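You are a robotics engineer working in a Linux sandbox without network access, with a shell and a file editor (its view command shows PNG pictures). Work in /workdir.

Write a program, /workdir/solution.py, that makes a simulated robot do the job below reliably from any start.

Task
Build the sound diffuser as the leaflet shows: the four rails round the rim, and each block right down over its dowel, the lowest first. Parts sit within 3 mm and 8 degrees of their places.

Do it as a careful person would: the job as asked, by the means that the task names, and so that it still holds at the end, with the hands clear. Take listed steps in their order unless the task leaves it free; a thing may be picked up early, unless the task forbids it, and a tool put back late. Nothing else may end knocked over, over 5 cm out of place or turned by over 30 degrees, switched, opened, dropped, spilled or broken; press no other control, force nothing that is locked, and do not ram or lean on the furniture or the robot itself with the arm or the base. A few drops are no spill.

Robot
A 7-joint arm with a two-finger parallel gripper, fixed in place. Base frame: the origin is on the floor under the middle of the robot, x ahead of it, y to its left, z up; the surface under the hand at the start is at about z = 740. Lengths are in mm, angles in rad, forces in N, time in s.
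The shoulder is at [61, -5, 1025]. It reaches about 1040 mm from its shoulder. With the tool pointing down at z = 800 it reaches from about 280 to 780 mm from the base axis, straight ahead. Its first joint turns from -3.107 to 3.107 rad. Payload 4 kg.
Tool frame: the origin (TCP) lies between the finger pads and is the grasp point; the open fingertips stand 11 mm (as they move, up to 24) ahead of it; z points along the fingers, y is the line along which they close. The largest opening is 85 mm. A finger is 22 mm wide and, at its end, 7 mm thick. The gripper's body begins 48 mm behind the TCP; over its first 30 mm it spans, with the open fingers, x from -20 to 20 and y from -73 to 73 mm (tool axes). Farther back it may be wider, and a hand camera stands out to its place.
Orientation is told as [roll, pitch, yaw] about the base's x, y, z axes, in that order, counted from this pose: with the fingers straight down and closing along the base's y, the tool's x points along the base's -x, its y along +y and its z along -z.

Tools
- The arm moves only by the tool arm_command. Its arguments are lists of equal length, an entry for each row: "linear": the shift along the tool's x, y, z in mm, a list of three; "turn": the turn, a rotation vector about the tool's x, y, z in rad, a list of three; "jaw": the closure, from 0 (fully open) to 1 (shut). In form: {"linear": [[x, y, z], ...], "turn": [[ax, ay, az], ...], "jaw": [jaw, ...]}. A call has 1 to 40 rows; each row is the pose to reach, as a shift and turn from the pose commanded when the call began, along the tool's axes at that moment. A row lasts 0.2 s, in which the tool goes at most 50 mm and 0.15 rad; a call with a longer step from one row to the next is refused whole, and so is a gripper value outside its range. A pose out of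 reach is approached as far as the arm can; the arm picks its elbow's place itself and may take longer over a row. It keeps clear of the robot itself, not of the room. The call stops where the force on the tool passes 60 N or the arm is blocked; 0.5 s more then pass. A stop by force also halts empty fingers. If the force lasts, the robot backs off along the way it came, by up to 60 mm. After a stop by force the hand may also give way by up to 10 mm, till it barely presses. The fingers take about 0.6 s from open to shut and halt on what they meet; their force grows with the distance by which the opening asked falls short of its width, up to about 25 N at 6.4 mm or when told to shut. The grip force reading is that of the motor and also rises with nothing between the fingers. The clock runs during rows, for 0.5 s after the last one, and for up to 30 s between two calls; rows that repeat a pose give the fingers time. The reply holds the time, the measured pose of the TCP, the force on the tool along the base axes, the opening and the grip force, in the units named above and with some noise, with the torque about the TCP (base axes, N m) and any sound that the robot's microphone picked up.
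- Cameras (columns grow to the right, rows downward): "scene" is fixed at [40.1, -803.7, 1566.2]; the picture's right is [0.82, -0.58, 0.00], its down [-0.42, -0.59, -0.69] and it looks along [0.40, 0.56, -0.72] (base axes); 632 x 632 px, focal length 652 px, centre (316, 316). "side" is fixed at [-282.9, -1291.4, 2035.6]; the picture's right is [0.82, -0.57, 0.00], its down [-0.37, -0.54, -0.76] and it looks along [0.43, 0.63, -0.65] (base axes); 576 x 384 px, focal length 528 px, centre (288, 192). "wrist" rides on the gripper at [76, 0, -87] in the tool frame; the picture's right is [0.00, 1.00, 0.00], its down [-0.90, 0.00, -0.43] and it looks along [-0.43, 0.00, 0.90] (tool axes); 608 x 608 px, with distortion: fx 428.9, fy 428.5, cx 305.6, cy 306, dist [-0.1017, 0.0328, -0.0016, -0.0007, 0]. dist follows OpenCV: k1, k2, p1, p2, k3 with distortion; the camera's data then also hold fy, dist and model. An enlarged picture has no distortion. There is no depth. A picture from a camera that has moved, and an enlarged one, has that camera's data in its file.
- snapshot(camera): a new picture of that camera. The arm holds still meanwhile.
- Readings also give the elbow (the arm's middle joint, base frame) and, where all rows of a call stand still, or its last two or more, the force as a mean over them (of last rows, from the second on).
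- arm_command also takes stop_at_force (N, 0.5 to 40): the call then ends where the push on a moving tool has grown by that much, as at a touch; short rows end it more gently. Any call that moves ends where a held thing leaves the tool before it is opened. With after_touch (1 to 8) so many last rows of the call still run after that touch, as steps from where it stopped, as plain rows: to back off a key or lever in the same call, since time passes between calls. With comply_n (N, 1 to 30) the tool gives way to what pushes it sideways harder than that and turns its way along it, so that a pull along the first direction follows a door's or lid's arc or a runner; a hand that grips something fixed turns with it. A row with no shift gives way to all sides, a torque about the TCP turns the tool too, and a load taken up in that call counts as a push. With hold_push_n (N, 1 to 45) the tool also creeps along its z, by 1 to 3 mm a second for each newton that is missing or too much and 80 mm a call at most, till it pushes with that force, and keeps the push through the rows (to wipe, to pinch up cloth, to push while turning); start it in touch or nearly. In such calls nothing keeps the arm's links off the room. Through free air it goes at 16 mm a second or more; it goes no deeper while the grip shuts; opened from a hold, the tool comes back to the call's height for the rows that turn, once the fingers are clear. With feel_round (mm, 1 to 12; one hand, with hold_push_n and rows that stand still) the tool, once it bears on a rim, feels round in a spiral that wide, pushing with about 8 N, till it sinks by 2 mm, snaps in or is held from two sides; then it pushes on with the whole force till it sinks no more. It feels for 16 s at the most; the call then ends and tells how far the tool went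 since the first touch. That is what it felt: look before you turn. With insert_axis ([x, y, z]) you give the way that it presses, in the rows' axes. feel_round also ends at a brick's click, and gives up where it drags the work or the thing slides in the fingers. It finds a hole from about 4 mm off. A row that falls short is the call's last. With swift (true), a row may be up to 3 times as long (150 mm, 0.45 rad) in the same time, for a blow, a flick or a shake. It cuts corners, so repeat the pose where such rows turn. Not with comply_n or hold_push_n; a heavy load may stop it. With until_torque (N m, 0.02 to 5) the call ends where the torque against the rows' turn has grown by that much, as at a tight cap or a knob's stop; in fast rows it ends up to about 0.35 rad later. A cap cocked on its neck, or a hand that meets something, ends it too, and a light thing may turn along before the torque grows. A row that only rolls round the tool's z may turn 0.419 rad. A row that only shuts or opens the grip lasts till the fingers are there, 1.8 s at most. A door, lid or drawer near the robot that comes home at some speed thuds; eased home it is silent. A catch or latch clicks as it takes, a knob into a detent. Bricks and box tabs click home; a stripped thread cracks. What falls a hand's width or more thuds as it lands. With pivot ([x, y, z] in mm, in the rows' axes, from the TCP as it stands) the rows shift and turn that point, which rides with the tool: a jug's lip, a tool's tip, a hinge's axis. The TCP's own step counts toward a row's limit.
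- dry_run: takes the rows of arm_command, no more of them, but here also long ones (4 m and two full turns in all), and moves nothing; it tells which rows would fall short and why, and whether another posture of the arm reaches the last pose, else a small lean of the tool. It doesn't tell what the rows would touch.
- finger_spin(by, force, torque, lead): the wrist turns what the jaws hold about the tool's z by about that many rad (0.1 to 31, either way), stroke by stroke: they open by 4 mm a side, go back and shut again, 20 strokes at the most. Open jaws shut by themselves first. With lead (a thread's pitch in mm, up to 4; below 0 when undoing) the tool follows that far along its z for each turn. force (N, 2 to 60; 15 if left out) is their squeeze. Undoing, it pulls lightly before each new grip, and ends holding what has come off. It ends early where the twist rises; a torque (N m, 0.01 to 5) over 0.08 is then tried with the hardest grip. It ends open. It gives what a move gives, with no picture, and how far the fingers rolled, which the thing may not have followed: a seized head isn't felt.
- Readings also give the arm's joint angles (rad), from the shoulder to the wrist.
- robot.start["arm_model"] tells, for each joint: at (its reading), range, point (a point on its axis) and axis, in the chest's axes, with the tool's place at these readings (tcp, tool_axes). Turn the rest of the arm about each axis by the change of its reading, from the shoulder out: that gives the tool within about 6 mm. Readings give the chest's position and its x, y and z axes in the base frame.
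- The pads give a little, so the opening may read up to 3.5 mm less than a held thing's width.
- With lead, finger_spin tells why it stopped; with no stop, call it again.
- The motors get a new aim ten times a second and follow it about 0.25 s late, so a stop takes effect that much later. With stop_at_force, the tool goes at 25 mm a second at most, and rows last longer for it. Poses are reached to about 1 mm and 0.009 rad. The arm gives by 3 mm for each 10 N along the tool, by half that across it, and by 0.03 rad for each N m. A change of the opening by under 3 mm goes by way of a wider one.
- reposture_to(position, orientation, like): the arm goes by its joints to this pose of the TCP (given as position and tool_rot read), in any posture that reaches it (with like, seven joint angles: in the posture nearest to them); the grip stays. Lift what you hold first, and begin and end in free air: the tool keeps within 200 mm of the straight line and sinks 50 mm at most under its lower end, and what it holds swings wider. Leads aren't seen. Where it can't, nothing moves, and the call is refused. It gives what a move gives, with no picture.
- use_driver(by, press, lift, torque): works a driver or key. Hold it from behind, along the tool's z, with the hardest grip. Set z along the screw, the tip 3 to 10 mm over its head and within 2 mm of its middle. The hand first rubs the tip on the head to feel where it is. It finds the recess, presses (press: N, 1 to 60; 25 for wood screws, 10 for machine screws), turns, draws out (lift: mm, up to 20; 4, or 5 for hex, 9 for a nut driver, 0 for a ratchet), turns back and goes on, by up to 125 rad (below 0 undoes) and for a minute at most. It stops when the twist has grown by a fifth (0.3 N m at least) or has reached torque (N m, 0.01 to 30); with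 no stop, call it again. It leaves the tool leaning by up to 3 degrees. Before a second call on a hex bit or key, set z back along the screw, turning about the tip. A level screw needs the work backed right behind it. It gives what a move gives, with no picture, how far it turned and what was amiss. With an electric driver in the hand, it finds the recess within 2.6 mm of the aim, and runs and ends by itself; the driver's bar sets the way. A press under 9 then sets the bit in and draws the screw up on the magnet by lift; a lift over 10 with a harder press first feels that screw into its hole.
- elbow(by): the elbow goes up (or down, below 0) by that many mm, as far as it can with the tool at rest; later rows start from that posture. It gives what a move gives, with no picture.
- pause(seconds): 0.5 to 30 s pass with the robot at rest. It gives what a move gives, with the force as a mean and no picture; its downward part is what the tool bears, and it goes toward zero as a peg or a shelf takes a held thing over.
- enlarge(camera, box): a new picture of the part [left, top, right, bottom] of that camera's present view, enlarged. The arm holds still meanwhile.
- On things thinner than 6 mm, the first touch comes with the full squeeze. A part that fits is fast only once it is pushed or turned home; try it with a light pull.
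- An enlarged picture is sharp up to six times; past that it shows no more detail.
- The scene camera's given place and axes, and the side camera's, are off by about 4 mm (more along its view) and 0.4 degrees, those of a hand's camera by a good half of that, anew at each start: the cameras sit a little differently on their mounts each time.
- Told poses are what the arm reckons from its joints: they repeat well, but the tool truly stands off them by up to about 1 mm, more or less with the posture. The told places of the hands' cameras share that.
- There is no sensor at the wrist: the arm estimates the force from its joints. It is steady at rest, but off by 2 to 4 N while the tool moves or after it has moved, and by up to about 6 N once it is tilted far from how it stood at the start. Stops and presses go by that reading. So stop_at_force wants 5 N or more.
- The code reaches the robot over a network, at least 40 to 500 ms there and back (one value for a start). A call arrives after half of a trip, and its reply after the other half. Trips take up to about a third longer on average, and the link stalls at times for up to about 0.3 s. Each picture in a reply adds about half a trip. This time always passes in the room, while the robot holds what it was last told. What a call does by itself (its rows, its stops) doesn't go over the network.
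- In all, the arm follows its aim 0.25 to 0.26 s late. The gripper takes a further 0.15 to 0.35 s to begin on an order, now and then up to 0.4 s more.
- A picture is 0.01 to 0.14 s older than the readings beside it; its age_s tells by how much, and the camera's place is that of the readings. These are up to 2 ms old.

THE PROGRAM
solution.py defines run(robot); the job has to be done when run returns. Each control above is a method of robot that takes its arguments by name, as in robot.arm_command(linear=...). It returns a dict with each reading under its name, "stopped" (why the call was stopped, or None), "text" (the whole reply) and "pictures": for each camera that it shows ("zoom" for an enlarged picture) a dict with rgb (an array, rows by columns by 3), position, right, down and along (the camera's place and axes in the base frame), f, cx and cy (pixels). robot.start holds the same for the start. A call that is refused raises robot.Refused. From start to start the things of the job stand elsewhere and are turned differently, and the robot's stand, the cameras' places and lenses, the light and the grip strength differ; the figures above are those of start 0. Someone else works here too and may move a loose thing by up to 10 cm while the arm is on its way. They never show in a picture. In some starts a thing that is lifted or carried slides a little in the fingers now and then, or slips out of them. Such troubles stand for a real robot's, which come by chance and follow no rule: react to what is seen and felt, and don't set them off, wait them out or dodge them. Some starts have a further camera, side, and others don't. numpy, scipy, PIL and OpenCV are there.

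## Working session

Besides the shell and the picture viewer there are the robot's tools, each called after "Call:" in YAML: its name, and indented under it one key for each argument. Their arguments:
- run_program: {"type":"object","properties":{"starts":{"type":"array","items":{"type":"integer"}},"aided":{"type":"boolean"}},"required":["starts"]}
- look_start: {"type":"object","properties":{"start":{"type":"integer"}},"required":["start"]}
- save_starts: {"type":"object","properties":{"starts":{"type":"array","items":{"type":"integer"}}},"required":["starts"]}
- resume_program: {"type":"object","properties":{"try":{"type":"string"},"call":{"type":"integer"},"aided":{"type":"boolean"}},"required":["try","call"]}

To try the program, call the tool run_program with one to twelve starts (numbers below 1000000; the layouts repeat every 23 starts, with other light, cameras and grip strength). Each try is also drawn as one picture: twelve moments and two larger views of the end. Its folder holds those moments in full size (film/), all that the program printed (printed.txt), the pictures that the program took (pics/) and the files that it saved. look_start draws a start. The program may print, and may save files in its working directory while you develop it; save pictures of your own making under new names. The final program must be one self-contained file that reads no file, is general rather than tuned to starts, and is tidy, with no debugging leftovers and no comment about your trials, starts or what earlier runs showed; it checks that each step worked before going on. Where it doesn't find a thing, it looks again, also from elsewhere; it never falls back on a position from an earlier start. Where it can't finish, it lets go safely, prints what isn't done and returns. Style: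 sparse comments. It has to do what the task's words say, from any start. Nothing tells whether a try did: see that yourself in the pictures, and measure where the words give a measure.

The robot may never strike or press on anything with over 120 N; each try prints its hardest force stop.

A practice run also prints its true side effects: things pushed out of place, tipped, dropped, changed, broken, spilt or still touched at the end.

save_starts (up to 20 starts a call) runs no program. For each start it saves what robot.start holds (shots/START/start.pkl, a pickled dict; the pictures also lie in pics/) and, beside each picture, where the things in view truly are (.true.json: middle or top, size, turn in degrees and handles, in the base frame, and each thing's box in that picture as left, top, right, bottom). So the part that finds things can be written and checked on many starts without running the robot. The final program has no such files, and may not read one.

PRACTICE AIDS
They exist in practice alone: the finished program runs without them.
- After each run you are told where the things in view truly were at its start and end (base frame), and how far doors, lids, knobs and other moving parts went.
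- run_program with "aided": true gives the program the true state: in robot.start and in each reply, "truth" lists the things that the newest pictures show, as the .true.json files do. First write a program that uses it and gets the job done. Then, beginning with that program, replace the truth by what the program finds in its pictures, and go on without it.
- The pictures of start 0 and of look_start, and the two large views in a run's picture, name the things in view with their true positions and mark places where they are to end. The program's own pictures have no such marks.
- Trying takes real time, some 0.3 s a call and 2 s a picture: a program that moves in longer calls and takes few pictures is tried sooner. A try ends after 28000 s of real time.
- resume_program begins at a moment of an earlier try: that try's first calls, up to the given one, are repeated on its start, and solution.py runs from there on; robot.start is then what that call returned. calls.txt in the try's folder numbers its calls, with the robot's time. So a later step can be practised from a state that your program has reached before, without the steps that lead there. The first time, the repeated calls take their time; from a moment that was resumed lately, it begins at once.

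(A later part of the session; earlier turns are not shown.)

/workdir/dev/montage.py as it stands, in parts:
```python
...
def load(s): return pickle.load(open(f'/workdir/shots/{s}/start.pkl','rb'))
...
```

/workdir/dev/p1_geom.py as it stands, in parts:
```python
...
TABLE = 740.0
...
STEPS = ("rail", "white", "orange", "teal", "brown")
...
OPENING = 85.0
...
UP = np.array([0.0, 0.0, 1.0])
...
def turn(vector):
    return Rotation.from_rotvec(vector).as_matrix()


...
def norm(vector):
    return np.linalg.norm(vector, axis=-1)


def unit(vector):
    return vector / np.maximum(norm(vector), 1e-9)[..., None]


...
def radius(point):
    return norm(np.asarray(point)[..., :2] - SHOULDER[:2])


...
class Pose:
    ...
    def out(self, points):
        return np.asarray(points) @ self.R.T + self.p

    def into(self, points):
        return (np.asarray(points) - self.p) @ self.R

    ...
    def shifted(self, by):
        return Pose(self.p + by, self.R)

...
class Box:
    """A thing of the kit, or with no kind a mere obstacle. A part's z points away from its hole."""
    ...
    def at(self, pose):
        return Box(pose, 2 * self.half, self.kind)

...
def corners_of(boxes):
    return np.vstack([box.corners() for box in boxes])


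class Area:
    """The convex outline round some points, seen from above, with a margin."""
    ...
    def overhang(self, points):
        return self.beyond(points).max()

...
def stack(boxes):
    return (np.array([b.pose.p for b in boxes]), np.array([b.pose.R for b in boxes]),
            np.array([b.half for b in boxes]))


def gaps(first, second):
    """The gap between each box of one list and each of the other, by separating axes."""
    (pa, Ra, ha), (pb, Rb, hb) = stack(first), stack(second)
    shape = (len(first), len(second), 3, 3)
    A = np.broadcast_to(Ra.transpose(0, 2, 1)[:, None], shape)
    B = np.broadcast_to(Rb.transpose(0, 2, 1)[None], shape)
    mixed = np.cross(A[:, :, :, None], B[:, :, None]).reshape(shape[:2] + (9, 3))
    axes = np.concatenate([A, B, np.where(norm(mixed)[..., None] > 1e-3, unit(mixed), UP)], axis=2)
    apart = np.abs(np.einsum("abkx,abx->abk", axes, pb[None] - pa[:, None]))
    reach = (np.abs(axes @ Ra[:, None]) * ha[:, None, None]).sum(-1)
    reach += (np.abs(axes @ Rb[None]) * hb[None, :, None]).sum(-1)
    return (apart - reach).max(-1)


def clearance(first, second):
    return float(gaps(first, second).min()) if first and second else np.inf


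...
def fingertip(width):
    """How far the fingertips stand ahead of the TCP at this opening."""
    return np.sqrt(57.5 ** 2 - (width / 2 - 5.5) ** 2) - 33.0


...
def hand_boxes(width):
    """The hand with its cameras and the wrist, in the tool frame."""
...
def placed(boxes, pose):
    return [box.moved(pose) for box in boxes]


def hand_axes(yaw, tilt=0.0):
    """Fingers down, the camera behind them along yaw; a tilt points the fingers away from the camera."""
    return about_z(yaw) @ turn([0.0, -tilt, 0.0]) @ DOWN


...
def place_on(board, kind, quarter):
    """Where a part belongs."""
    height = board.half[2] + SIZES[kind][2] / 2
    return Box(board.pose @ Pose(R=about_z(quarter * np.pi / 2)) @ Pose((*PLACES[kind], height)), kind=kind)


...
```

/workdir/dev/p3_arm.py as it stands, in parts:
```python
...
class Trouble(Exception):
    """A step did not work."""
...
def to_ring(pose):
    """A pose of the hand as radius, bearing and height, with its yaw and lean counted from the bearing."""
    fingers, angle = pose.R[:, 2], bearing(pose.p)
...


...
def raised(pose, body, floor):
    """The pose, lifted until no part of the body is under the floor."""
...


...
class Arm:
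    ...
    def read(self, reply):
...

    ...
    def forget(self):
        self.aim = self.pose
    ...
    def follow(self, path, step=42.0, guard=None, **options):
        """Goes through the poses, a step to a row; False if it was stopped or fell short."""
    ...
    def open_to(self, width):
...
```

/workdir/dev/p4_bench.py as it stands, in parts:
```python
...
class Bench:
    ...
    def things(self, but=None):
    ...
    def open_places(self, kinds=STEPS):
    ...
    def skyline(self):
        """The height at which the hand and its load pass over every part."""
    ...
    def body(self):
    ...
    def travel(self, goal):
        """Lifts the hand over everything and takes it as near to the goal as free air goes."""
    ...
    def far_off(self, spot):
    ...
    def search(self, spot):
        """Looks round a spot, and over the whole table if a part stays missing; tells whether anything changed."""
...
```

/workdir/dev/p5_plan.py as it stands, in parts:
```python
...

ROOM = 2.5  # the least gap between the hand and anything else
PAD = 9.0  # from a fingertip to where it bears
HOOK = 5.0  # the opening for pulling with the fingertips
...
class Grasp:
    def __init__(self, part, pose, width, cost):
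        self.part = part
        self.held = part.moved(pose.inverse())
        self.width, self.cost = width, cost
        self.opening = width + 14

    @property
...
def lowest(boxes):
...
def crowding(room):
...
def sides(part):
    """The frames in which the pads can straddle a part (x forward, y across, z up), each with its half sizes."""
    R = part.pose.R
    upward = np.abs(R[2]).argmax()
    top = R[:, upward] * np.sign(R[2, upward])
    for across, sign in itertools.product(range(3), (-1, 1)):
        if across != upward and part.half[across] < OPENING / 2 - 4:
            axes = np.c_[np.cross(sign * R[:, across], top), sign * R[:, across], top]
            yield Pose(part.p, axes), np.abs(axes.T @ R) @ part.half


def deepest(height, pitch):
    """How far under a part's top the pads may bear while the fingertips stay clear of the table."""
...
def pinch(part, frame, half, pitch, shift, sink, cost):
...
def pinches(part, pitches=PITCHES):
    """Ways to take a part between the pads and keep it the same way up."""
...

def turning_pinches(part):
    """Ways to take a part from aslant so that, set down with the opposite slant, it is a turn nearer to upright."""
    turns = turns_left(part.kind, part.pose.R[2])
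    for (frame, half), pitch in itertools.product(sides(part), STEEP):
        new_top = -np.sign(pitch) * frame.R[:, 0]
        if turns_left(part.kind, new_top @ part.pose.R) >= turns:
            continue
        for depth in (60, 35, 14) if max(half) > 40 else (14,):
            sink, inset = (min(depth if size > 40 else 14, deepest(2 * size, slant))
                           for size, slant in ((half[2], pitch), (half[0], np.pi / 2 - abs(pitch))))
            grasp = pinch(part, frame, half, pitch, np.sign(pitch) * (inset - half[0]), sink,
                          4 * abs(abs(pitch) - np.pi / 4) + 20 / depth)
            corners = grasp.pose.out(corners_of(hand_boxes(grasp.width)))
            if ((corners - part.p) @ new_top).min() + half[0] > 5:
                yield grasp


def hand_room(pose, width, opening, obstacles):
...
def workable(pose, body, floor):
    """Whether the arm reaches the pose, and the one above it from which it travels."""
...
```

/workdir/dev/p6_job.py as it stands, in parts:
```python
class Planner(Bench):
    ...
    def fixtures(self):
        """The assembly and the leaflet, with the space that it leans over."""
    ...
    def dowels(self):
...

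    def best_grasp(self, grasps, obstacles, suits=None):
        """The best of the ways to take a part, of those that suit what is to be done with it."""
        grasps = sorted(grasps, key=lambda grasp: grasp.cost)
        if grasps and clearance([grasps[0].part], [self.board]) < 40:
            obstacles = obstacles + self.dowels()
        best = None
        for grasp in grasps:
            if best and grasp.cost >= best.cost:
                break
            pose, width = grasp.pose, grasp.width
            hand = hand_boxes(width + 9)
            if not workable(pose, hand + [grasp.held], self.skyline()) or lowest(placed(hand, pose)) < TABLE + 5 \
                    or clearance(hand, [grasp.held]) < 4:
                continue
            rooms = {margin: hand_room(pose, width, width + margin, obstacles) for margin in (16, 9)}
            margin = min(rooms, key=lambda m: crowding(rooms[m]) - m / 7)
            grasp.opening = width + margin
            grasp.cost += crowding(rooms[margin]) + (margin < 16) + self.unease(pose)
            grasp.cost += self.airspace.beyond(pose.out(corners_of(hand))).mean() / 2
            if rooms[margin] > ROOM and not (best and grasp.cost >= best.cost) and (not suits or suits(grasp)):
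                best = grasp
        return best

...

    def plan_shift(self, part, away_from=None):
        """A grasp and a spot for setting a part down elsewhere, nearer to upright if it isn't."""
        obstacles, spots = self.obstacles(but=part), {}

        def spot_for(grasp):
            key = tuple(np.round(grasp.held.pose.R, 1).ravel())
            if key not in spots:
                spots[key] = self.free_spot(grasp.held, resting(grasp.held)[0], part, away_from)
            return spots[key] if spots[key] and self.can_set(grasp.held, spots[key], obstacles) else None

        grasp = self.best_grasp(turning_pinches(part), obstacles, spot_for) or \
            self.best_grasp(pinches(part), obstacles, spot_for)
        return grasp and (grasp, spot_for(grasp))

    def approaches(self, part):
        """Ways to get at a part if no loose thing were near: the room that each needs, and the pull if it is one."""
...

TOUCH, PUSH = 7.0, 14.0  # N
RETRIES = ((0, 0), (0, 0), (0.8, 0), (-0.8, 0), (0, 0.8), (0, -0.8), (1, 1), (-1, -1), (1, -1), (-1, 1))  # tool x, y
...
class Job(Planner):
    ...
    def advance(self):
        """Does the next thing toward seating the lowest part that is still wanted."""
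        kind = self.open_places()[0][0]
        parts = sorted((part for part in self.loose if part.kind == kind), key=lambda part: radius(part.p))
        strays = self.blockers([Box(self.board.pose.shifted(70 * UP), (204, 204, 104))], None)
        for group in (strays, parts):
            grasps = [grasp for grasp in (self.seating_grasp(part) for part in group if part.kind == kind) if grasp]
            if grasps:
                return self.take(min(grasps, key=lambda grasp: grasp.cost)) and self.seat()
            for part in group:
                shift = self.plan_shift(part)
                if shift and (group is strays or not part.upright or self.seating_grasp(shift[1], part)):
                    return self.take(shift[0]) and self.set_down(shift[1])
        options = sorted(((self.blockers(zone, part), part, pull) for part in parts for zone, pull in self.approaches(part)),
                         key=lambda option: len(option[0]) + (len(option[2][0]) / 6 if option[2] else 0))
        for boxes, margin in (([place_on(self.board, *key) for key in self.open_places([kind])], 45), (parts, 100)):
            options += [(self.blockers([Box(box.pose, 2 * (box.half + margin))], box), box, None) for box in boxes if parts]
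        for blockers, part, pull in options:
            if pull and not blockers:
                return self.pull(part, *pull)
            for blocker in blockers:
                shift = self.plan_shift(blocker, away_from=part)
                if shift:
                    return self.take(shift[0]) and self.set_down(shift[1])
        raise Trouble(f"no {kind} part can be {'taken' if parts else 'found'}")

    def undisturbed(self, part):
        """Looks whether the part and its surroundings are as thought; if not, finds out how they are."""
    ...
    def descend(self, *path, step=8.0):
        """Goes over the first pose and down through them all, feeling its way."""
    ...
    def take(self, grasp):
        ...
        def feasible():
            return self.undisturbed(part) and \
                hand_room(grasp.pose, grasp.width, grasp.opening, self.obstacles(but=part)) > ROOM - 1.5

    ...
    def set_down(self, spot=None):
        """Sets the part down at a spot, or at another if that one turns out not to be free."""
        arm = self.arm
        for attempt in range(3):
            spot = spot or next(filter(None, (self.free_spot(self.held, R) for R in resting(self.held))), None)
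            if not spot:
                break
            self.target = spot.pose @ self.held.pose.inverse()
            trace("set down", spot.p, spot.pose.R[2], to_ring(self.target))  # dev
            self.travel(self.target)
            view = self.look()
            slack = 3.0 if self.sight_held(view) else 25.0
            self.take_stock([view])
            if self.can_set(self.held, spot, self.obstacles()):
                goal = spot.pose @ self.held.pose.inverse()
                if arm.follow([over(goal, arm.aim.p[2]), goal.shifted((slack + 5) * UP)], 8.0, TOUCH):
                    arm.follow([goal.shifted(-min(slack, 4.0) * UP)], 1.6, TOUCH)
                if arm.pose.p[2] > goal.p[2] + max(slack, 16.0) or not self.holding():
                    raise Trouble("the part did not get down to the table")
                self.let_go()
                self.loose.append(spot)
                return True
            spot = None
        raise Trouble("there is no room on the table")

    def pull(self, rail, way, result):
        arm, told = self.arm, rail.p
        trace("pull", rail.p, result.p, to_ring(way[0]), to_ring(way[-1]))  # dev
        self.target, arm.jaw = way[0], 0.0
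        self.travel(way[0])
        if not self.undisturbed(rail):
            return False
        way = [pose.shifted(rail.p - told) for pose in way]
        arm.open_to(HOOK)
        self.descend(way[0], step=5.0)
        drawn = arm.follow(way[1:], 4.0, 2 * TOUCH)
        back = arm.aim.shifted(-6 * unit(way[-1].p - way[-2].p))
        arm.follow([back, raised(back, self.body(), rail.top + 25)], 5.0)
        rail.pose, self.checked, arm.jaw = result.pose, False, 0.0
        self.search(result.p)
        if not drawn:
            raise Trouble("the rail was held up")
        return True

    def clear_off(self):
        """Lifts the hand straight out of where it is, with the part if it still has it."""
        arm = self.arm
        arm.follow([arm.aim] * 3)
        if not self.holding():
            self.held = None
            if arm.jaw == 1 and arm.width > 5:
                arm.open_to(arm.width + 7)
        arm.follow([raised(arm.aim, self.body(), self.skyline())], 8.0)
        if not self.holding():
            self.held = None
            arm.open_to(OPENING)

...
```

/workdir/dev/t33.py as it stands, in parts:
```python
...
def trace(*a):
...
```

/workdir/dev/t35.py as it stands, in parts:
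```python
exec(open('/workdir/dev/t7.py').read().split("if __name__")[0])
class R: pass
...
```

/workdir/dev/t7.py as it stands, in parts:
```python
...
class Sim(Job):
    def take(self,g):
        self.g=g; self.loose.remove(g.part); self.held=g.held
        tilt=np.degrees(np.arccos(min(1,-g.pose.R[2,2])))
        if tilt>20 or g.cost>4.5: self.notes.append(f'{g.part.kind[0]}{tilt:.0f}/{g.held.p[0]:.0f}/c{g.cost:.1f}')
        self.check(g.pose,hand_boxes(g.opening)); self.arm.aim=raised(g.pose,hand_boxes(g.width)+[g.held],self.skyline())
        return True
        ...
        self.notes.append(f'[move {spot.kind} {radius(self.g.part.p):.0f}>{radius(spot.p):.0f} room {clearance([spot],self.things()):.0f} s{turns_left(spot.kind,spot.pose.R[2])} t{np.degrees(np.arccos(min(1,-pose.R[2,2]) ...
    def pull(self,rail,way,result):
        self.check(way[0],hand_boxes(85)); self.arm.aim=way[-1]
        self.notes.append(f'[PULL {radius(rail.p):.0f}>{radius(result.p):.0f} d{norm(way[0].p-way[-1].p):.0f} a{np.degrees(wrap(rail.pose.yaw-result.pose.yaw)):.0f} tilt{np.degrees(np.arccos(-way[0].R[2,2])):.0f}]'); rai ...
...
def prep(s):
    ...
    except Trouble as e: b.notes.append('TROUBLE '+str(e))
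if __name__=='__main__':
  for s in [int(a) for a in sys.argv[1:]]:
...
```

```bash
cd /workdir; cat > dev/t36.py <<'E'
exec(open('/workdir/dev/t7.py').read().split("if __name__")[0])
def sat(P,R,half,pb,Rb,hb):
    shape=(len(P),len(pb),3,3)
    A=np.broadcast_to(R.transpose(0,2,1)[:,None],shape); B=np.broadcast_to(Rb.transpose(0,2,1)[None],shape)
    mixed=np.cross(A[:,:,:,None],B[:,:,None]).reshape(shape[:2]+(9,3))
    axes=np.concatenate([A,B,np.where(norm(mixed)[...,None]>1e-3,unit(mixed),UP)],axis=2)
    apart=np.abs(np.einsum("abkx,abx->abk",axes,pb[None]-P[:,None]))
    reach=(np.abs(axes@R[:,None])*half).sum(-1)+(np.abs(axes@Rb[None])*hb[None,:,None]).sum(-1)
    return (apart-reach).max(-1).min(1)
def settle(part,obst,rng):
    p,R=part.p,part.pose.R; L=max(part.half)
    for it in range(260):
        if it%10==0:
            near=[o for o,g in zip(obst,gaps([part.at(Pose(p,R))],obst)[0]) if g<35]; S=stack(near) if near else None
        size=(3.0,1.5,0.7)[it%3] if it<200 else 0.3
        d=rng.normal(size=(40,6))*size*np.r_[1,1,1,[1.3/L]*3]*rng.uniform(0,1,(40,6))**2; d[:,2]=-abs(d[:,2]); d[0]=(0,0,-size,0,0,0)
        P=p+d[:,:3]; Q=turn(d[:,3:])@R
        ok=P[:,2]-np.abs(Q[:,2])@part.half>=TABLE
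        if S: ok&=sat(P,Q,part.half,*S)>=0
        gain=np.where(ok,-d[:,2]-0.25*np.hypot(d[:,0],d[:,1])*0-0.05*norm(d[:,:2])-0.02*L*norm(d[:,3:]),-1)
        k=gain.argmax()
        if gain[k]>0: p,R=P[k],Q[k]
    # flat things lie flat
    k=np.abs(R[2]).argmax()
    if abs(R[2,k])>0.997:
        up=R[:,k]*np.sign(R[2,k]); R2=turn(np.cross(up,UP))@R; low=p[2]-np.abs(R[2])@part.half; p=np.r_[p[:2],low+part.half[k]]; R=R2
    return part.at(Pose(p,R))
def state(s,kind,n,order):
    b=prep(s)
    for k in STEPS[:STEPS.index(kind)]:
        for q in range(4): b.seated[k,q]=place_on(b.board,k,q)
        b.loose=[p for p in b.loose if p.kind!=k]
    mine=sorted([p for p in b.loose if p.kind==kind],key=lambda p:radius(p.p))
    for q in order[:n]: b.seated[kind,q]=place_on(b.board,kind,q)
    b.loose=[p for p in b.loose if p.kind!=kind]
    b.loose+=[p for p in mine[n+1:] if kind!='rail' or radius(p.p)<700]
    return b
if __name__=='__main__':
    rng=np.random.default_rng(int(sys.argv[1])); out=[]
    for i in range(int(sys.argv[2])):
        s=int(rng.integers(23)); kind=STEPS[i%5]; n=int(rng.integers(4)); order=[int(q) for q in rng.permutation(4)]
        b=state(s,kind,n,order); place=place_on(b.board,kind,order[n])
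        wide=rng.random()<0.5
        off=rng.normal(size=3)*(60 if wide else 18); tilt=rng.normal(size=3)*(0.9 if wide else 0.4)
        if kind=='rail': tilt=place.pose.R@(rng.normal(size=3)*(1.5,0.15,0.15))
        part=place.at(Pose(np.r_[place.p[:2]+off[:2],960],turn(tilt)@place.pose.R))
        obst=b.things()+b.dowels()
        while clearance([part],obst)>4 and part.bottom>TABLE+4: part.pose.p[2]-=3
        if clearance([part],obst)<0: continue
        part=settle(part,obst,rng); out.append((s,kind,n,order,(part.p,part.pose.R)))
    pickle.dump(out,open(f'/workdir/dev/drops{sys.argv[1]}.pkl','wb'))
E
cat > dev/t37.py <<'E'
exec(open('/workdir/dev/t36.py').read().split("if __name__=='__main__':\n    rng")[0])
D=pickle.load(open(f'/workdir/dev/drops{sys.argv[1]}.pkl','rb')); bad=[]
for i in ([int(a) for a in sys.argv[2:]] or range(len(D))):
    s,kind,n,order,pose=D[i]; b=state(s,kind,n,order); part=Box(Pose(*pose),kind=kind)
    b.loose=[p for p in b.loose if p.kind!=kind]+[part]
    t=time.time(); loc=b.board.pose.into(part.p); Rl=b.board.pose.R.T@part.pose.R
    try:
        for _ in range(9):
            if not any(p.kind==kind for p in b.loose): break
            b.advance()
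        else: b.notes.append('LOOP')
    except Trouble as e: b.notes.append('TROUBLE')
    if b.notes and b.notes[-1] in('LOOP','TROUBLE'):
        bad.append(i); print(i,s,kind,n,'at',loc[:2].round(),'bottom %.0f'%(part.bottom-TABLE),'up',part.pose.R[2].round(2),round(time.time()-t),len(b.notes),b.notes[-1],flush=True)
print(len(bad),'of',len(D),*bad)
E
(time python3 dev/t36.py 1 100 &  python3 dev/t36.py 2 100; wait) 2>&1 | tail -4; (timeout 450 python3 dev/t37.py 1 > /tmp/o1 2>&1 &  timeout 450 python3 dev/t37.py 2 > /tmp/o2 2>&1; wait); cat /tmp/o1 /tmp/o2
```

```text
real	0m21.658s
user	0m21.520s
sys	0m0.044s
1 9 white 3 at [-16. -48.] bottom 19 up [-0.07  0.36  0.93] 0 1 TROUBLE
2 20 orange 1 at [ -1. -74.] bottom 27 up [ 0.83 -0.55  0.  ] 1 1 TROUBLE
5 21 rail 1 at [122.   9.] bottom 0 up [-0.   -0.13  0.99] 58 8 TROUBLE
20 13 rail 1 at [  47. -128.] bottom 0 up [0.   0.73 0.68] 6 7 TROUBLE
21 2 white 1 at [-16.  52.] bottom 19 up [-0. -0.  1.] 5 1 TROUBLE
25 13 rail 2 at [  2. 132.] bottom 0 up [ 0. -1.  0.] 21 6 TROUBLE
29 16 brown 1 at [-70. 134.] bottom 0 up [ 0.68  0.73 -0.  ] 1 1 TROUBLE
30 3 rail 3 at [-123.   18.] bottom 0 up [-0.    0.99 -0.14] 18 10 LOOP
33 4 teal 3 at [ -72. -145.] bottom 0 up [1. 0. 0.] 3 1 TROUBLE
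41 18 white 2 at [-65.   5.] bottom 27 up [-0.37  0.4   0.84] 17 4 TROUBLE
47 13 orange 1 at [-142.  -10.] bottom 0 up [-0.  1.  0.] 14 4 TROUBLE
50 5 rail 1 at [-53. -97.] bottom 41 up [ 0. -0. -1.] 71 11 LOOP
55 11 rail 0 at [ 19. -13.] bottom 19 up [0.   0.72 0.69] 31 5 TROUBLE
60 21 rail 1 at [-129.  -20.] bottom 0 up [ 0. -1.  0.] 7 4 TROUBLE
64 3 brown 1 at [100.  26.] bottom 41 up [-1.  0. -0.] 3 1 TROUBLE
65 4 rail 2 at [ 16. 130.] bottom 0 up [ 0.    0.71 -0.71] 10 7 TROUBLE
69 2 brown 2 at [  3. -27.] bottom 44 up [-0.78 -0.58 -0.23] 2 1 TROUBLE
70 16 rail 0 at [140.   3.] bottom 0 up [ 0. -1. -0.] 29 11 LOOP
71 13 white 1 at [-57. -51.] bottom 19 up [0. 0. 1.] 13 2 TROUBLE
79 2 brown 0 at [91. 20.] bottom 39 up [-0. -1. -0.] 3 1 TROUBLE
80 14 rail 1 at [ 12. 127.] bottom 0 up [ 0. -1. -0.] 37 8 TROUBLE
1 6 white 3 at [64. 48.] bottom 19 up [-0. -0.  1.] 8 3 TROUBLE
4 22 brown 1 at [  21. -104.] bottom 41 up [-0.  1.  0.] 3 1 TROUBLE
5 9 rail 2 at [93. 14.] bottom 19 up [-0.07 -0.71  0.7 ] 9 8 TROUBLE
10 14 rail 0 at [  26. -131.] bottom 0 up [-0.   -0.55  0.83] 8 10 LOOP
15 20 rail 3 at [  -8. -124.] bottom 0 up [-0.   -0.7  -0.72] 9 7 TROUBLE
26 11 white 1 at [ -1. 124.] bottom 0 up [-0.  1.  0.] 2 1 TROUBLE
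29 3 brown 2 at [ 2. 54.] bottom 26 up [0.61 0.39 0.69] 1 1 TROUBLE
35 1 rail 1 at [-129.  -11.] bottom 0 up [-0.  0.  1.] 31 11 LOOP
41 4 white 1 at [ 55. -17.] bottom 19 up [-0.  0.  1.] 18 2 TROUBLE
45 12 rail 2 at [  79. -135.] bottom 0 up [0.   0.87 0.49] 8 10 LOOP
50 1 rail 3 at [124.  28.] bottom 0 up [-0.   -0.71  0.71] 7 8 TROUBLE
54 6 brown 2 at [143. -53.] bottom 0 up [-1.  0.  0.] 3 1 TROUBLE
55 13 rail 2 at [-22. 126.] bottom 0 up [-0.    0.49  0.87] 6 5 TROUBLE
60 1 rail 2 at [125.  17.] bottom 0 up [ 0.03 -0.75  0.66] 13 11 TROUBLE
67 21 orange 0 at [41. 64.] bottom 19 up [-0.  1.  0.] 7 1 TROUBLE
70 11 rail 2 at [-124.  -13.] bottom 0 up [0. 0. 1.] 34 10 LOOP
71 13 white 0 at [-25. -61.] bottom 19 up [0. 0. 1.] 6 1 TROUBLE
74 7 brown 3 at [ 1. 14.] bottom 51 up [ 0.63 -0.78  0.  ] 2 1 TROUBLE
75 11 rail 3 at [92. 21.] bottom 23 up [-0.03 -0.94  0.33] 65 11 LOOP
81 11 white 0 at [69. 25.] bottom 19 up [-0.  0.  1.] 24 3 TROUBLE
82 18 orange 3 at [ 59. -42.] bottom 19 up [ 1. -0.  0.] 6 1 TROUBLE
94 6 brown 2 at [-22. 149.] bottom 0 up [ 0.69 -0.73 -0.  ] 1 1 TROUBLE
22 of 100 1 4 5 10 15 26 29 35 41 45 50 54 55 60 67 70 71 74 75 81 82 94
```

```bash
cd /workdir; cat > /tmp/w2.py <<'E'
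exec(open('/workdir/dev/t36.py').read().split("if __name__=='__main__':\n    rng")[0])
for f,L in ((1,[1,2,21,29,33,41,47,50,55,64,69,71,79]),(2,[1,4,5,26,29,41,54,67,71,74,75,81,82,94])):
  D=pickle.load(open(f'/workdir/dev/drops{f}.pkl','rb'))
  for i in L:
    s,kind,n,order,pose=D[i]; b=state(s,kind,n,order); part=Box(Pose(*pose),kind=kind); b.loose=[part]
    ob=b.fixtures()+b.dowels(); best=[-99,-99]; nw=0
    for g in pinches(part):
        hand=hand_boxes(g.width+9)
        if not workable(g.pose,hand+[g.held],b.skyline()) or lowest(placed(hand,g.pose))<TABLE+5 or clearance(hand,[g.held])<4: continue
        nw+=1; best=np.maximum(best,[hand_room(g.pose,g.width,g.width+m,ob) for m in (9,5)])
    print(f,i,kind,'bottom %.0f'%(part.bottom-TABLE),part.pose.R[2].round(1),'r %.0f'%radius(part.p),'workable',nw,'room',np.round(best,1),'shift',bool(b.plan_shift(part)))
E
timeout 500 python3 /tmp/w2.py
```

```text
1 1 white bottom 19 [-0.1  0.4  0.9] r 414 workable 3 room [1.7 3.2] shift False
1 2 orange bottom 27 [ 0.8 -0.6  0. ] r 496 workable 0 room [-99 -99] shift False
1 21 white bottom 19 [-0. -0.  1.] r 641 workable 80 room [2.4 2.4] shift False
1 29 brown bottom 0 [ 0.7  0.7 -0. ] r 740 workable 0 room [-99 -99] shift False
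1 33 teal bottom 0 [1. 0. 0.] r 368 workable 103 room [3.7 4.4] shift False
1 41 white bottom 27 [-0.4  0.4  0.8] r 573 workable 66 room [-0.2  0.2] shift False
1 47 orange bottom 0 [-0.  1.  0.] r 454 workable 163 room [0.1 1.3] shift False
1 50 rail bottom 41 [ 0. -0. -1.] r 426 workable 60 room [52.6 52.7] shift True
1 55 rail bottom 19 [0.  0.7 0.7] r 484 workable 82 room [-1.8 -0.6] shift False
1 64 brown bottom 41 [-1.  0. -0.] r 636 workable 55 room [-6.  -4.9] shift False
1 69 brown bottom 44 [-0.8 -0.6 -0.2] r 570 workable 30 room [-5.1 -4.2] shift False
1 71 white bottom 19 [0. 0. 1.] r 429 workable 65 room [1.1 1.9] shift False
1 79 brown bottom 39 [-0. -1. -0.] r 646 workable 40 room [-0.6  0.6] shift False
2 1 white bottom 19 [-0. -0.  1.] r 634 workable 64 room [-0.1 -0.1] shift False
2 4 brown bottom 41 [-0.  1.  0.] r 403 workable 84 room [-0.8  1.2] shift False
2 5 rail bottom 19 [-0.1 -0.7  0.7] r 532 workable 0 room [-99 -99] shift False
2 26 white bottom 0 [-0.  1.  0.] r 616 workable 121 room [-2.8 -2.6] shift False
2 29 brown bottom 26 [0.6 0.4 0.7] r 639 workable 6 room [1.1 1.7] shift False
2 41 white bottom 19 [-0.  0.  1.] r 470 workable 93 room [1.9 1.9] shift False
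2 54 brown bottom 0 [-1.  0.  0.] r 575 workable 65 room [-2.2 -0.2] shift False
2 67 orange bottom 19 [-0.  1.  0.] r 382 workable 112 room [1. 1.] shift False
2 71 white bottom 19 [0. 0. 1.] r 431 workable 72 room [0.9 0.9] shift False
2 74 brown bottom 51 [ 0.6 -0.8  0. ] r 471 workable 53 room [-9.9 -9. ] shift False
2 75 rail bottom 23 [-0.  -0.9  0.3] r 538 workable 48 room [10.2 10.3] shift True
2 81 white bottom 19 [-0.  0.  1.] r 534 workable 81 room [1.9 1.9] shift False
2 82 orange bottom 19 [ 1. -0.  0.] r 539 workable 151 room [1.8 2.2] shift False
2 94 brown bottom 0 [ 0.7 -0.7 -0. ] r 708 workable 5 room [-18.8 -16.9] shift False
```

```bash
cd /workdir; rm -rf /tmp/dev_bak4; cp -r dev /tmp/dev_bak4; python3 - <<'E'
def sub(f,a,b):
    s=open(f).read(); assert s.count(a)==1,(f,a,s.count(a)); open(f,'w').write(s.replace(a,b))
p='dev/p5_plan.py'
sub(p,'''ROOM = 2.5  # the least gap between the hand and anything else
''','''ROOM, TIGHT_ROOM = 2.5, 0.4  # the least gap between the hand and anything else: as a rule, and if nothing else will do
''')
sub(p,'''        self.opening = width + 14
''','''        self.opening, self.room = width + 14, ROOM
''')
sub(p,'''    upward = np.abs(R[2]).argmax()
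    top = R[:, upward] * np.sign(R[2, upward])
    for across, sign in itertools.product(range(3), (-1, 1)):
        if across != upward and part.half[across] < OPENING / 2 - 4:
''','''    for upward, across, sign in itertools.product(range(3), range(3), (-1, 1)):
        if abs(R[2, upward]) > 0.55 and across != upward and part.half[across] < OPENING / 2 - 4:
            top = R[:, upward] * np.sign(R[2, upward])
''')
sub(p,'''def turning_pinches(part):''','''def tight_pinches(part):
    """The same, also by the very ends and with the bare fingertips."""
    for frame, half in sides(part):
        shifts = np.linspace(-1, 1, 9 if half[0] > 30 else 5) * (half[0] - 5)
        for pitch, shift, sink in itertools.product((0.0, -0.25, 0.25, -0.5, 0.5, -0.75), shifts, (10, 4.5, 1, -2)):
            if sink <= deepest(2 * half[2], pitch):
                yield pinch(part, frame, half, pitch, shift, sink, 3 * abs(pitch) - sink / 3 + abs(shift) / half[0])


def turning_pinches(part):''')
j='dev/p6_job.py'
sub(j,'''    def best_grasp(self, grasps, obstacles, suits=None):''','''    def best_grasp(self, grasps, obstacles, suits=None, tight=False):''')
sub(j,'''        best = None
        for grasp in grasps:''','''        best = None
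        least, margins = (TIGHT_ROOM, (9, 5)) if tight else (ROOM, (16, 9))
        for grasp in grasps:''')
sub(j,'''            rooms = {margin: hand_room(pose, width, width + margin, obstacles) for margin in (16, 9)}
            margin = min(rooms, key=lambda m: crowding(rooms[m]) - m / 7)
            grasp.opening = width + margin
''','''            rooms = {margin: hand_room(pose, width, width + margin, obstacles) for margin in margins}
            margin = min(rooms, key=lambda m: (rooms[m] < least, crowding(rooms[m]) - m / 7))
            grasp.opening, grasp.room = width + margin, least
''')
sub(j,'''            if rooms[margin] > ROOM and not''','''            if rooms[margin] > least and not''')
sub(j,'''    def plan_shift(self, part, away_from=None):''','''    def plan_shift(self, part, away_from=None, tight=False):''')
sub(j,'''        grasp = self.best_grasp(turning_pinches(part), obstacles, spot_for) or \\
            self.best_grasp(pinches(part), obstacles, spot_for)
        return grasp and (grasp, spot_for(grasp))
''','''        if tight:
            grasp = self.best_grasp(tight_pinches(part), obstacles, spot_for, tight)
        else:
            grasp = self.best_grasp(turning_pinches(part), obstacles, spot_for) or \\
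                self.best_grasp(pinches(part), obstacles, spot_for)
        return grasp and (grasp, spot_for(grasp))

    def plan_drag(self, part):
        """A way for the fingertips, pressed on top of a part, that draws it into the open; and where it ends up."""
        obstacles, hand = self.obstacles(but=part) + self.dowels(), hand_boxes(HOOK)
        beside = [box for box in obstacles if box.top > part.bottom + 2]
        now, options = gaps([part], beside)[0], []
        for length, direction in itertools.product((12, 24, 40), Area.DIRECTIONS[::10]):
            steps = [part.at(part.pose.shifted(share * length * direction)) for share in (0.2, 0.5, 1.0)]
            gap = gaps(steps, beside)
            if (gap > np.minimum(now, 0) - 1).all() and gap[-1].min() > now.min() + 4 and self.far_off(steps[-1].p) < 30:
                options.append((min(gap[-1].min(), 30) - length / 8, direction, steps[-1]))
        for _, direction, result in sorted(options, key=lambda option: -option[0])[:12]:
            for ahead, yaw in itertools.product((0, 0.5 * part.half.min()), np.pi + np.arange(8) * np.pi / 4):
                spot = np.r_[(part.p + ahead * direction)[:2], part.top + 2 + fingertip(HOOK)]
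                start = Pose(spot, hand_axes(part.pose.yaw + yaw))
                way = [start, start.shifted(result.p - part.p)]
                if all(workable(pose, hand, self.skyline()) and not self.airspace.overhang(pose.out(corners_of(hand)))
                       and clearance(placed(hand, pose.shifted(-5 * UP)), obstacles) > 1 for pose in way):
                    return way, result
        return None
''')
sub(j,'''        options = sorted(((self.blockers(zone, part), part, pull) for part in parts for zone, pull in self.approaches(part)),
                         key=lambda option: len(option[0]) + (len(option[2][0]) / 6 if option[2] else 0))
        for boxes, margin in (([place_on(self.board, *key) for key in self.open_places([kind])], 45), (parts, 100)):
            options += [(self.blockers([Box(box.pose, 2 * (box.half + margin))], box), box, None) for box in boxes if parts]
        for blockers, part, pull in options:
            if pull and not blockers:
                return self.pull(part, *pull)
            for blocker in blockers:
                shift = self.plan_shift(blocker, away_from=part)
                if shift:
                    return self.take(shift[0]) and self.set_down(shift[1])
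        raise Trouble(f"no {kind} part can be {'taken' if parts else 'found'}")
''','''        if not parts:
            raise Trouble(f"no {kind} part can be found")
        return self.make_room(parts, strays)

    def shift_one(self, blockers, away_from):
        for blocker in blockers:
            shift = self.plan_shift(blocker, away_from)
            if shift:
                self.shift(*shift)
                return True
        return False

    def make_room(self, parts, strays):
        """Does something toward freeing one of the parts, when none can be brought to its place as things stand."""
        options = [(self.blockers(zone, part), part, pull) for part in parts for zone, pull in self.approaches(part)]
        options.sort(key=lambda option: len(option[0]) + (len(option[2][0]) / 6 if option[2] else 0))
        for blockers, part, pull in options:
            if pull and not blockers:
                return self.pull(part, *pull)
            if self.shift_one(blockers, part):
                return None
        for part in strays + parts:
            if part in strays or clearance([part], self.fixtures()) < 25:
                shift = self.plan_shift(part, tight=True)
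                drag = self.plan_drag(part)
                if drag and (not shift or part.bottom < TABLE + 3 and shift[0].cost > 5):
                    return self.pull(part, *drag, press=True)
                if shift:
                    return self.shift(*shift)
        places = [place_on(self.board, *key) for key in self.open_places([parts[0].kind])]
        for boxes, margin in ((places, 45), (parts, 100)):
            for box in boxes:
                if self.shift_one(self.blockers([Box(box.pose, 2 * (box.half + margin))], box), box):
                    return None
        raise Trouble(f"no {parts[0].kind} part can be taken")

    def shift(self, grasp, spot):
        if self.take(grasp):
            self.set_down(spot)
''')
sub(j,'''                    return self.take(shift[0]) and self.set_down(shift[1])
        if not parts''','''                    return self.shift(*shift)
        if not parts''')
sub(j,'''self.obstacles(but=part)) > ROOM - 1.5''','''self.obstacles(but=part)) > grasp.room - 1.5''')
sub(j,'''                self.loose.append(spot)
                return True
''','''                self.loose.append(spot)
                return
''')
s=open(j).read(); i=s.index('    def pull(self, rail'); k=s.index('    def clear_off(self)')
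open(j,'w').write(s[:i]+'''    def pull(self, part, way, result, press=False):
        """Moves a part over the table with the fingertips, hooked behind it or pressed on its top."""
        arm, told = self.arm, part.p
        trace("pull", press, part.p, result.p, to_ring(way[0]), to_ring(way[-1]))  # dev
        self.target, arm.jaw = way[0], 0.0
        self.travel(way[0])
        if not self.undisturbed(part):
            return
        way = [pose.shifted(part.p - told) for pose in way]
        arm.open_to(HOOK)
        self.descend(way[0], step=5.0)
        if press:
            arm.follow([way[0]] * 6 + way[1:], 3.0, hold_push_n=PRESS)
            arm.forget()
        elif not arm.follow(way[1:], 4.0, 2 * TOUCH):
            self.mishaps.append(self.target)
        back = arm.aim.shifted(4 * UP if press else -6 * unit(way[-1].p - way[-2].p))
        arm.follow([back, raised(back, self.body(), part.top + 25)], 5.0)
        part.pose, self.checked, arm.jaw = result.pose, False, 0.0
        self.search(result.p)

'''+s[k:])
sub(j,'TOUCH, PUSH = 7.0, 14.0  # N','TOUCH, PRESS, PUSH = 7.0, 8.0, 14.0  # N')
t='dev/t7.py'
sub(t,'def pull(self,rail,way,result):','def pull(self,rail,way,result,press=False):')
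sub(t,"f'[PULL ","f'[{\"DRAG\" if press else \"PULL\"} ")
sub(t,"        self.g=g; ","        self.notes+=['TIGHT']*(g.room<ROOM); self.g=g; ")
E
python3 - <<'E'
s=open('/workdir/dev/t37.py').read()
s=s.replace("for _ in range(9):","for _ in range(7):").replace("        bad.append(i); print(","        bad.append(i)\n    if len(sys.argv)>2: print('  ',[n[:8] for n in b.notes if n[:2] in ('TI','[D','[P','[m')])\n    if i in bad or len(sys.argv)>2: print(")
open('/workdir/dev/t37.py','w').write(s)
E
(timeout 400 python3 dev/t37.py 1 1 2 5 20 21 25 29 30 33 41 47 50 55 60 64 65 69 70 71 79 80 > /tmp/o1 2>&1 &  timeout 400 python3 dev/t37.py 2 1 4 5 10 15 26 29 35 41 45 50 54 55 60 67 70 71 74 75 81 82 94 > /tmp/o2 2>&1; wait); cat /tmp/o1 /tmp/o2 | paste - - | cut -c1-200
```

```text
   ['TIGHT', '[move wh']	1 9 white 3 at [-16. -48.] bottom 19 up [-0.07  0.36  0.93] 2 3 [move white 414>520 room 162 s0 t29]
   ['[move or', '[move or']	2 20 orange 1 at [ -1. -74.] bottom 27 up [ 0.83 -0.55  0.  ] 2 4 [move orange 520>520 room 83 s0 t58]
   ['[DRAG 46']	5 21 rail 1 at [122.   9.] bottom 0 up [-0.   -0.13  0.99] 8 1 [DRAG 462>483 d24 a0 tilt0]
   ['[DRAG 40', '[move wh', '[move or', '[move wh', '[move wh']	20 13 rail 1 at [  47. -128.] bottom 0 up [0.   0.73 0.68] 11 6 TROUBLE
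   ['TIGHT', '[move wh']	21 2 white 1 at [-16.  52.] bottom 19 up [-0. -0.  1.] 8 2 [move white 641>520 room 141 s0 t0]
   ['[DRAG 62', '[move ra', '[move ra', '[move ra']	25 13 rail 2 at [  2. 132.] bottom 0 up [ 0. -1.  0.] 12 6 [move rail 520>695 room 25 s0 t45]
   []	29 16 brown 1 at [-70. 134.] bottom 0 up [ 0.68  0.73 -0.  ] 1 1 TROUBLE
   ['[move br', '[move te', '[DRAG 59', '[move br', '[move te', '[move ra', '[move ra']	30 3 rail 3 at [-123.   18.] bottom 0 up [-0.    0.99 -0.14] 30 9 LOOP
   ['[move te', '[move te']	33 4 teal 3 at [ -72. -145.] bottom 0 up [1. 0. 0.] 3 4 [move teal 520>520 room 103 s0 t58]
   ['TIGHT', '[move wh']	41 18 white 2 at [-65.   5.] bottom 27 up [-0.37  0.4   0.84] 6 3 [move white 573>520 room 85 s0 t14]
   ['TIGHT', '[move or', '[move or']	47 13 orange 1 at [-142.  -10.] bottom 0 up [-0.  1.  0.] 7 4 [move orange 555>555 room 102 s0 t58]
   ['[move ra', '[move ra', '[move ra', '[move ra', '[move ra', '[move ra', '[move ra']	50 5 rail 1 at [-53. -97.] bottom 41 up [ 0. -0. -1.] 44 9 LOOP
   ['TIGHT', '[move ra']	55 11 rail 0 at [ 19. -13.] bottom 19 up [0.   0.72 0.69] 14 5 [move rail 484>485 room 60 s0 t0]
   ['TIGHT', '[move ra', '[move ra', '[move ra']	60 21 rail 1 at [-129.  -20.] bottom 0 up [ 0. -1.  0.] 8 8 [move rail 520>590 room 75 s0 t45]
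   ['TIGHT', '[move br', '[move br']	64 3 brown 1 at [100.  26.] bottom 41 up [-1.  0. -0.] 5 4 [move brown 520>520 room 168 s0 t58]
   ['[DRAG 61', '[move br', '[move or', '[move wh', '[move br', '[move te']	65 4 rail 2 at [ 16. 130.] bottom 0 up [ 0.    0.71 -0.71] 12 7 TROUBLE
   ['TIGHT', '[move br', '[move br']	69 2 brown 2 at [  3. -27.] bottom 44 up [-0.78 -0.58 -0.23] 6 5 [move brown 520>520 room 188 s0 t58]
   ['TIGHT', '[move ra', '[move ra', '[move ra']	70 16 rail 0 at [140.   3.] bottom 0 up [ 0. -1. -0.] 7 6 [move rail 520>415 room 33 s0 t45]
   ['TIGHT', '[move wh']	71 13 white 1 at [-57. -51.] bottom 19 up [0. 0. 1.] 7 2 [move white 429>555 room 74 s0 t0]
   ['TIGHT', '[move br', '[move br']	79 2 brown 0 at [91. 20.] bottom 39 up [-0. -1. -0.] 5 5 [move brown 520>520 room 188 s0 t58]
   ['[DRAG 65', '[move ra', '[move ra', '[move ra']	80 14 rail 1 at [ 12. 127.] bottom 0 up [ 0. -1. -0.] 12 6 [move rail 555>555 room 25 s0 t38]
5 of 100 20 29 30 50 65	   ['TIGHT', '[move wh']
1 6 white 3 at [64. 48.] bottom 19 up [-0. -0.  1.] 6 2 [move white 634>520 room 111 s0 t0]	   ['TIGHT', '[move br', '[move br']
4 22 brown 1 at [  21. -104.] bottom 41 up [-0.  1.  0.] 4 4 [move brown 520>520 room 225 s0 t58]	   ['[move ra']
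5 9 rail 2 at [93. 14.] bottom 19 up [-0.07 -0.71  0.7 ] 1 2 [move rail 532>485 room 56 s0 t36]	   ['[DRAG 41', '[move br', '[move te', '[move te', '[move or', '[move or', '[move or']
10 14 rail 0 at [  26. -131.] bottom 0 up [-0.   -0.55  0.83] 9 8 LOOP	<string>:22: RuntimeWarning: invalid value encountered in arccos
   ['[DRAG 44', '[move wh', '[move wh', '[DRAG 43', '[move te', '[move or', '[move or']	15 20 rail 3 at [  -8. -124.] bottom 0 up [-0.   -0.7  -0.72] 15 8 LOOP
   ['TIGHT', '[move wh', '[move wh']	26 11 white 1 at [ -1. 124.] bottom 0 up [-0.  1.  0.] 7 4 [move white 520>660 room 74 s0 t52]
   ['TIGHT', '[move br']	29 3 brown 2 at [ 2. 54.] bottom 26 up [0.61 0.39 0.69] 3 3 [move brown 639>520 room 128 s0 t29]
   ['TIGHT', '[move ra']	35 1 rail 1 at [-129.  -11.] bottom 0 up [-0.  0.  1.] 4 3 [move rail 542>485 room 73 s0 t0]
   ['TIGHT', '[move wh']	41 4 white 1 at [ 55. -17.] bottom 19 up [-0.  0.  1.] 8 2 [move white 470>520 room 145 s0 t0]
   ['TIGHT', '[move ra', '[move ra', '[move ra', '[move ra', '[move ra', '[move ra', '[move ra']	45 12 rail 2 at [  79. -135.] bottom 0 up [0.   0.87 0.49] 44 11 LOOP
   ['[move or', '[DRAG 65', '[move wh', '[move br', '[move br', '[DRAG 66', '[move te']	50 1 rail 3 at [124.  28.] bottom 0 up [-0.   -0.71  0.71] 12 10 LOOP
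   ['TIGHT', '[move br', '[move br']	54 6 brown 2 at [143. -53.] bottom 0 up [-1.  0.  0.] 5 4 [move brown 520>520 room 247 s0 t58]
   ['[DRAG 61', 'TIGHT', '[move ra']	55 13 rail 2 at [-22. 126.] bottom 0 up [-0.    0.49  0.87] 2 4 [move rail 641>625 room 65 s0 t14]
   ['[move br', '[move or', '[DRAG 64', '[move wh', '[move br', '[move br', '[DRAG 66']	60 1 rail 2 at [125.  17.] bottom 0 up [ 0.03 -0.75  0.66] 14 10 LOOP
   ['TIGHT', '[move or', '[move or']	67 21 orange 0 at [41. 64.] bottom 19 up [-0.  1.  0.] 8 4 [move orange 520>555 room 108 s0 t58]
   ['[move te', '[DRAG 47']	70 11 rail 2 at [-124.  -13.] bottom 0 up [0. 0. 1.] 9 2 [DRAG 475>510 d40 a0 tilt0]
   ['TIGHT', '[move wh']	71 13 white 0 at [-25. -61.] bottom 19 up [0. 0. 1.] 7 2 [move white 431>555 room 74 s0 t0]
   []	74 7 brown 3 at [ 1. 14.] bottom 51 up [ 0.63 -0.78  0.  ] 12 1 TROUBLE
   ['[move ra', '[move ra', '[move ra', '[move ra', '[move ra', '[move ra', '[move ra']	75 11 rail 3 at [92. 21.] bottom 23 up [-0.03 -0.94  0.33] 43 9 LOOP
   ['TIGHT', '[move wh']	81 11 white 0 at [69. 25.] bottom 19 up [-0.  0.  1.] 7 2 [move white 534>520 room 104 s0 t0]
   ['TIGHT', '[move or', '[move or']	82 18 orange 3 at [ 59. -42.] bottom 19 up [ 1. -0.  0.] 8 4 [move orange 520>520 room 122 s0 t52]
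   []	94 6 brown 2 at [-22. 149.] bottom 0 up [ 0.69 -0.73 -0.  ] 2 1 TROUBLE
8 of 100 10 15 45 50 60 74 75 94	
```

```bash
cd /workdir; ls; ls dev; wc -l dev/p*.py; ls runs | tail -8
```

```text
dev
pics
runs
shots
solution.py
start0
view
ba0.py
base.py
build.py
col.npy
drops1.pkl
drops2.pkl
hook.py
layouts.pkl
lib.py
mklay.py
montage.py
p1_geom.py
p2_vision.py
p3_arm.py
p4_bench.py
p5_plan.py
p6_job.py
sheet.py
show.py
summ.py
t1.py
t10.py
t11.py
t12.py
t13.py
t14.py
t15.py
t16.py
t17.py
t18.py
t19.py
t2.py
t20.py
t21.py
t22.py
t23.py
t24.py
t25.py
t26.py
t27.py
t28.py
t29.py
t3.py
t30.py
t31.py
t32.py
t33.py
t34.py
t35.py
t36.py
t37.py
t4.py
t5.py
t6.py
t7.py
t8.py
t9.py
x_drop.py
x_drop2.py
x_exp1.py
x_ins.py
x_push.py
x_survey.py
x_z.py
  294 dev/p1_geom.py
  675 dev/p2_vision.py
  160 dev/p3_arm.py
  323 dev/p4_bench.py
  188 dev/p5_plan.py
  455 dev/p6_job.py
 2095 total
017_start16
017_start61
018_start47
018_start50
019_start47
019_start50
020_start49
020_start52
```

```bash
cd /workdir; cat dev/build.py; cat dev/hook.py; cat dev/p1.py
```

```text
import sys,glob,re
src=''.join(open(f).read() for f in sorted(glob.glob('/workdir/dev/p[0-9]_*.py')))
if 'final' in sys.argv:
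    src=''.join(l for l in src.splitlines(True) if not l.rstrip().endswith('# dev'))
    assert 'trace(' not in src and 'keep(self' not in src
else:
    src+=open('/workdir/dev/hook.py').read()
    for a in sys.argv[1:]: src+=open(a).read()
compile(src,'solution.py','exec')
open('/workdir/solution.py','w').write(src)
print(len(src.splitlines()),'lines')


import pickle as _pk, time as _tm
np.set_printoptions(suppress=True, precision=2, linewidth=400)
_LOG = {"n": 0, "t0": _tm.time(), "f": None}
_LIMIT = 3000
def trace(*a):
    if _tm.time() - _LOG["t0"] > _LIMIT: raise SystemExit("dev watchdog")
    if _LOG["f"] is None: _LOG["f"] = open("trace.txt", "w")
    print("%5.0f" % (_tm.time() - _LOG["t0"]), *a, file=_LOG["f"], flush=True)
def _flat(b):
    return b and (b.pose.p, b.pose.R, b.half, b.kind, b.quality)
def keep(b, picture):
    if picture is not None:
        picture = dict(picture, rgb=cv2.imencode(".png", np.ascontiguousarray(picture["rgb"]))[1])
    state = dict(picture=picture, width=b.arm.width, mount=(b.mount.p, b.mount.R), grey=b.grey, board=_flat(b.board), leaflet=_flat(b.leaflet),
                 held=_flat(b.held), loose=[_flat(x) for x in b.loose], seated={k: _flat(v) for k, v in b.seated.items()}, pose=(b.arm.pose.p, b.arm.pose.R))
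    with open("kept.pkl", "ab") as f: _pk.dump(state, f)
    trace("picture", _LOG["n"])
    _LOG["n"] += 1cat: dev/p1.py: No such file or directory
```

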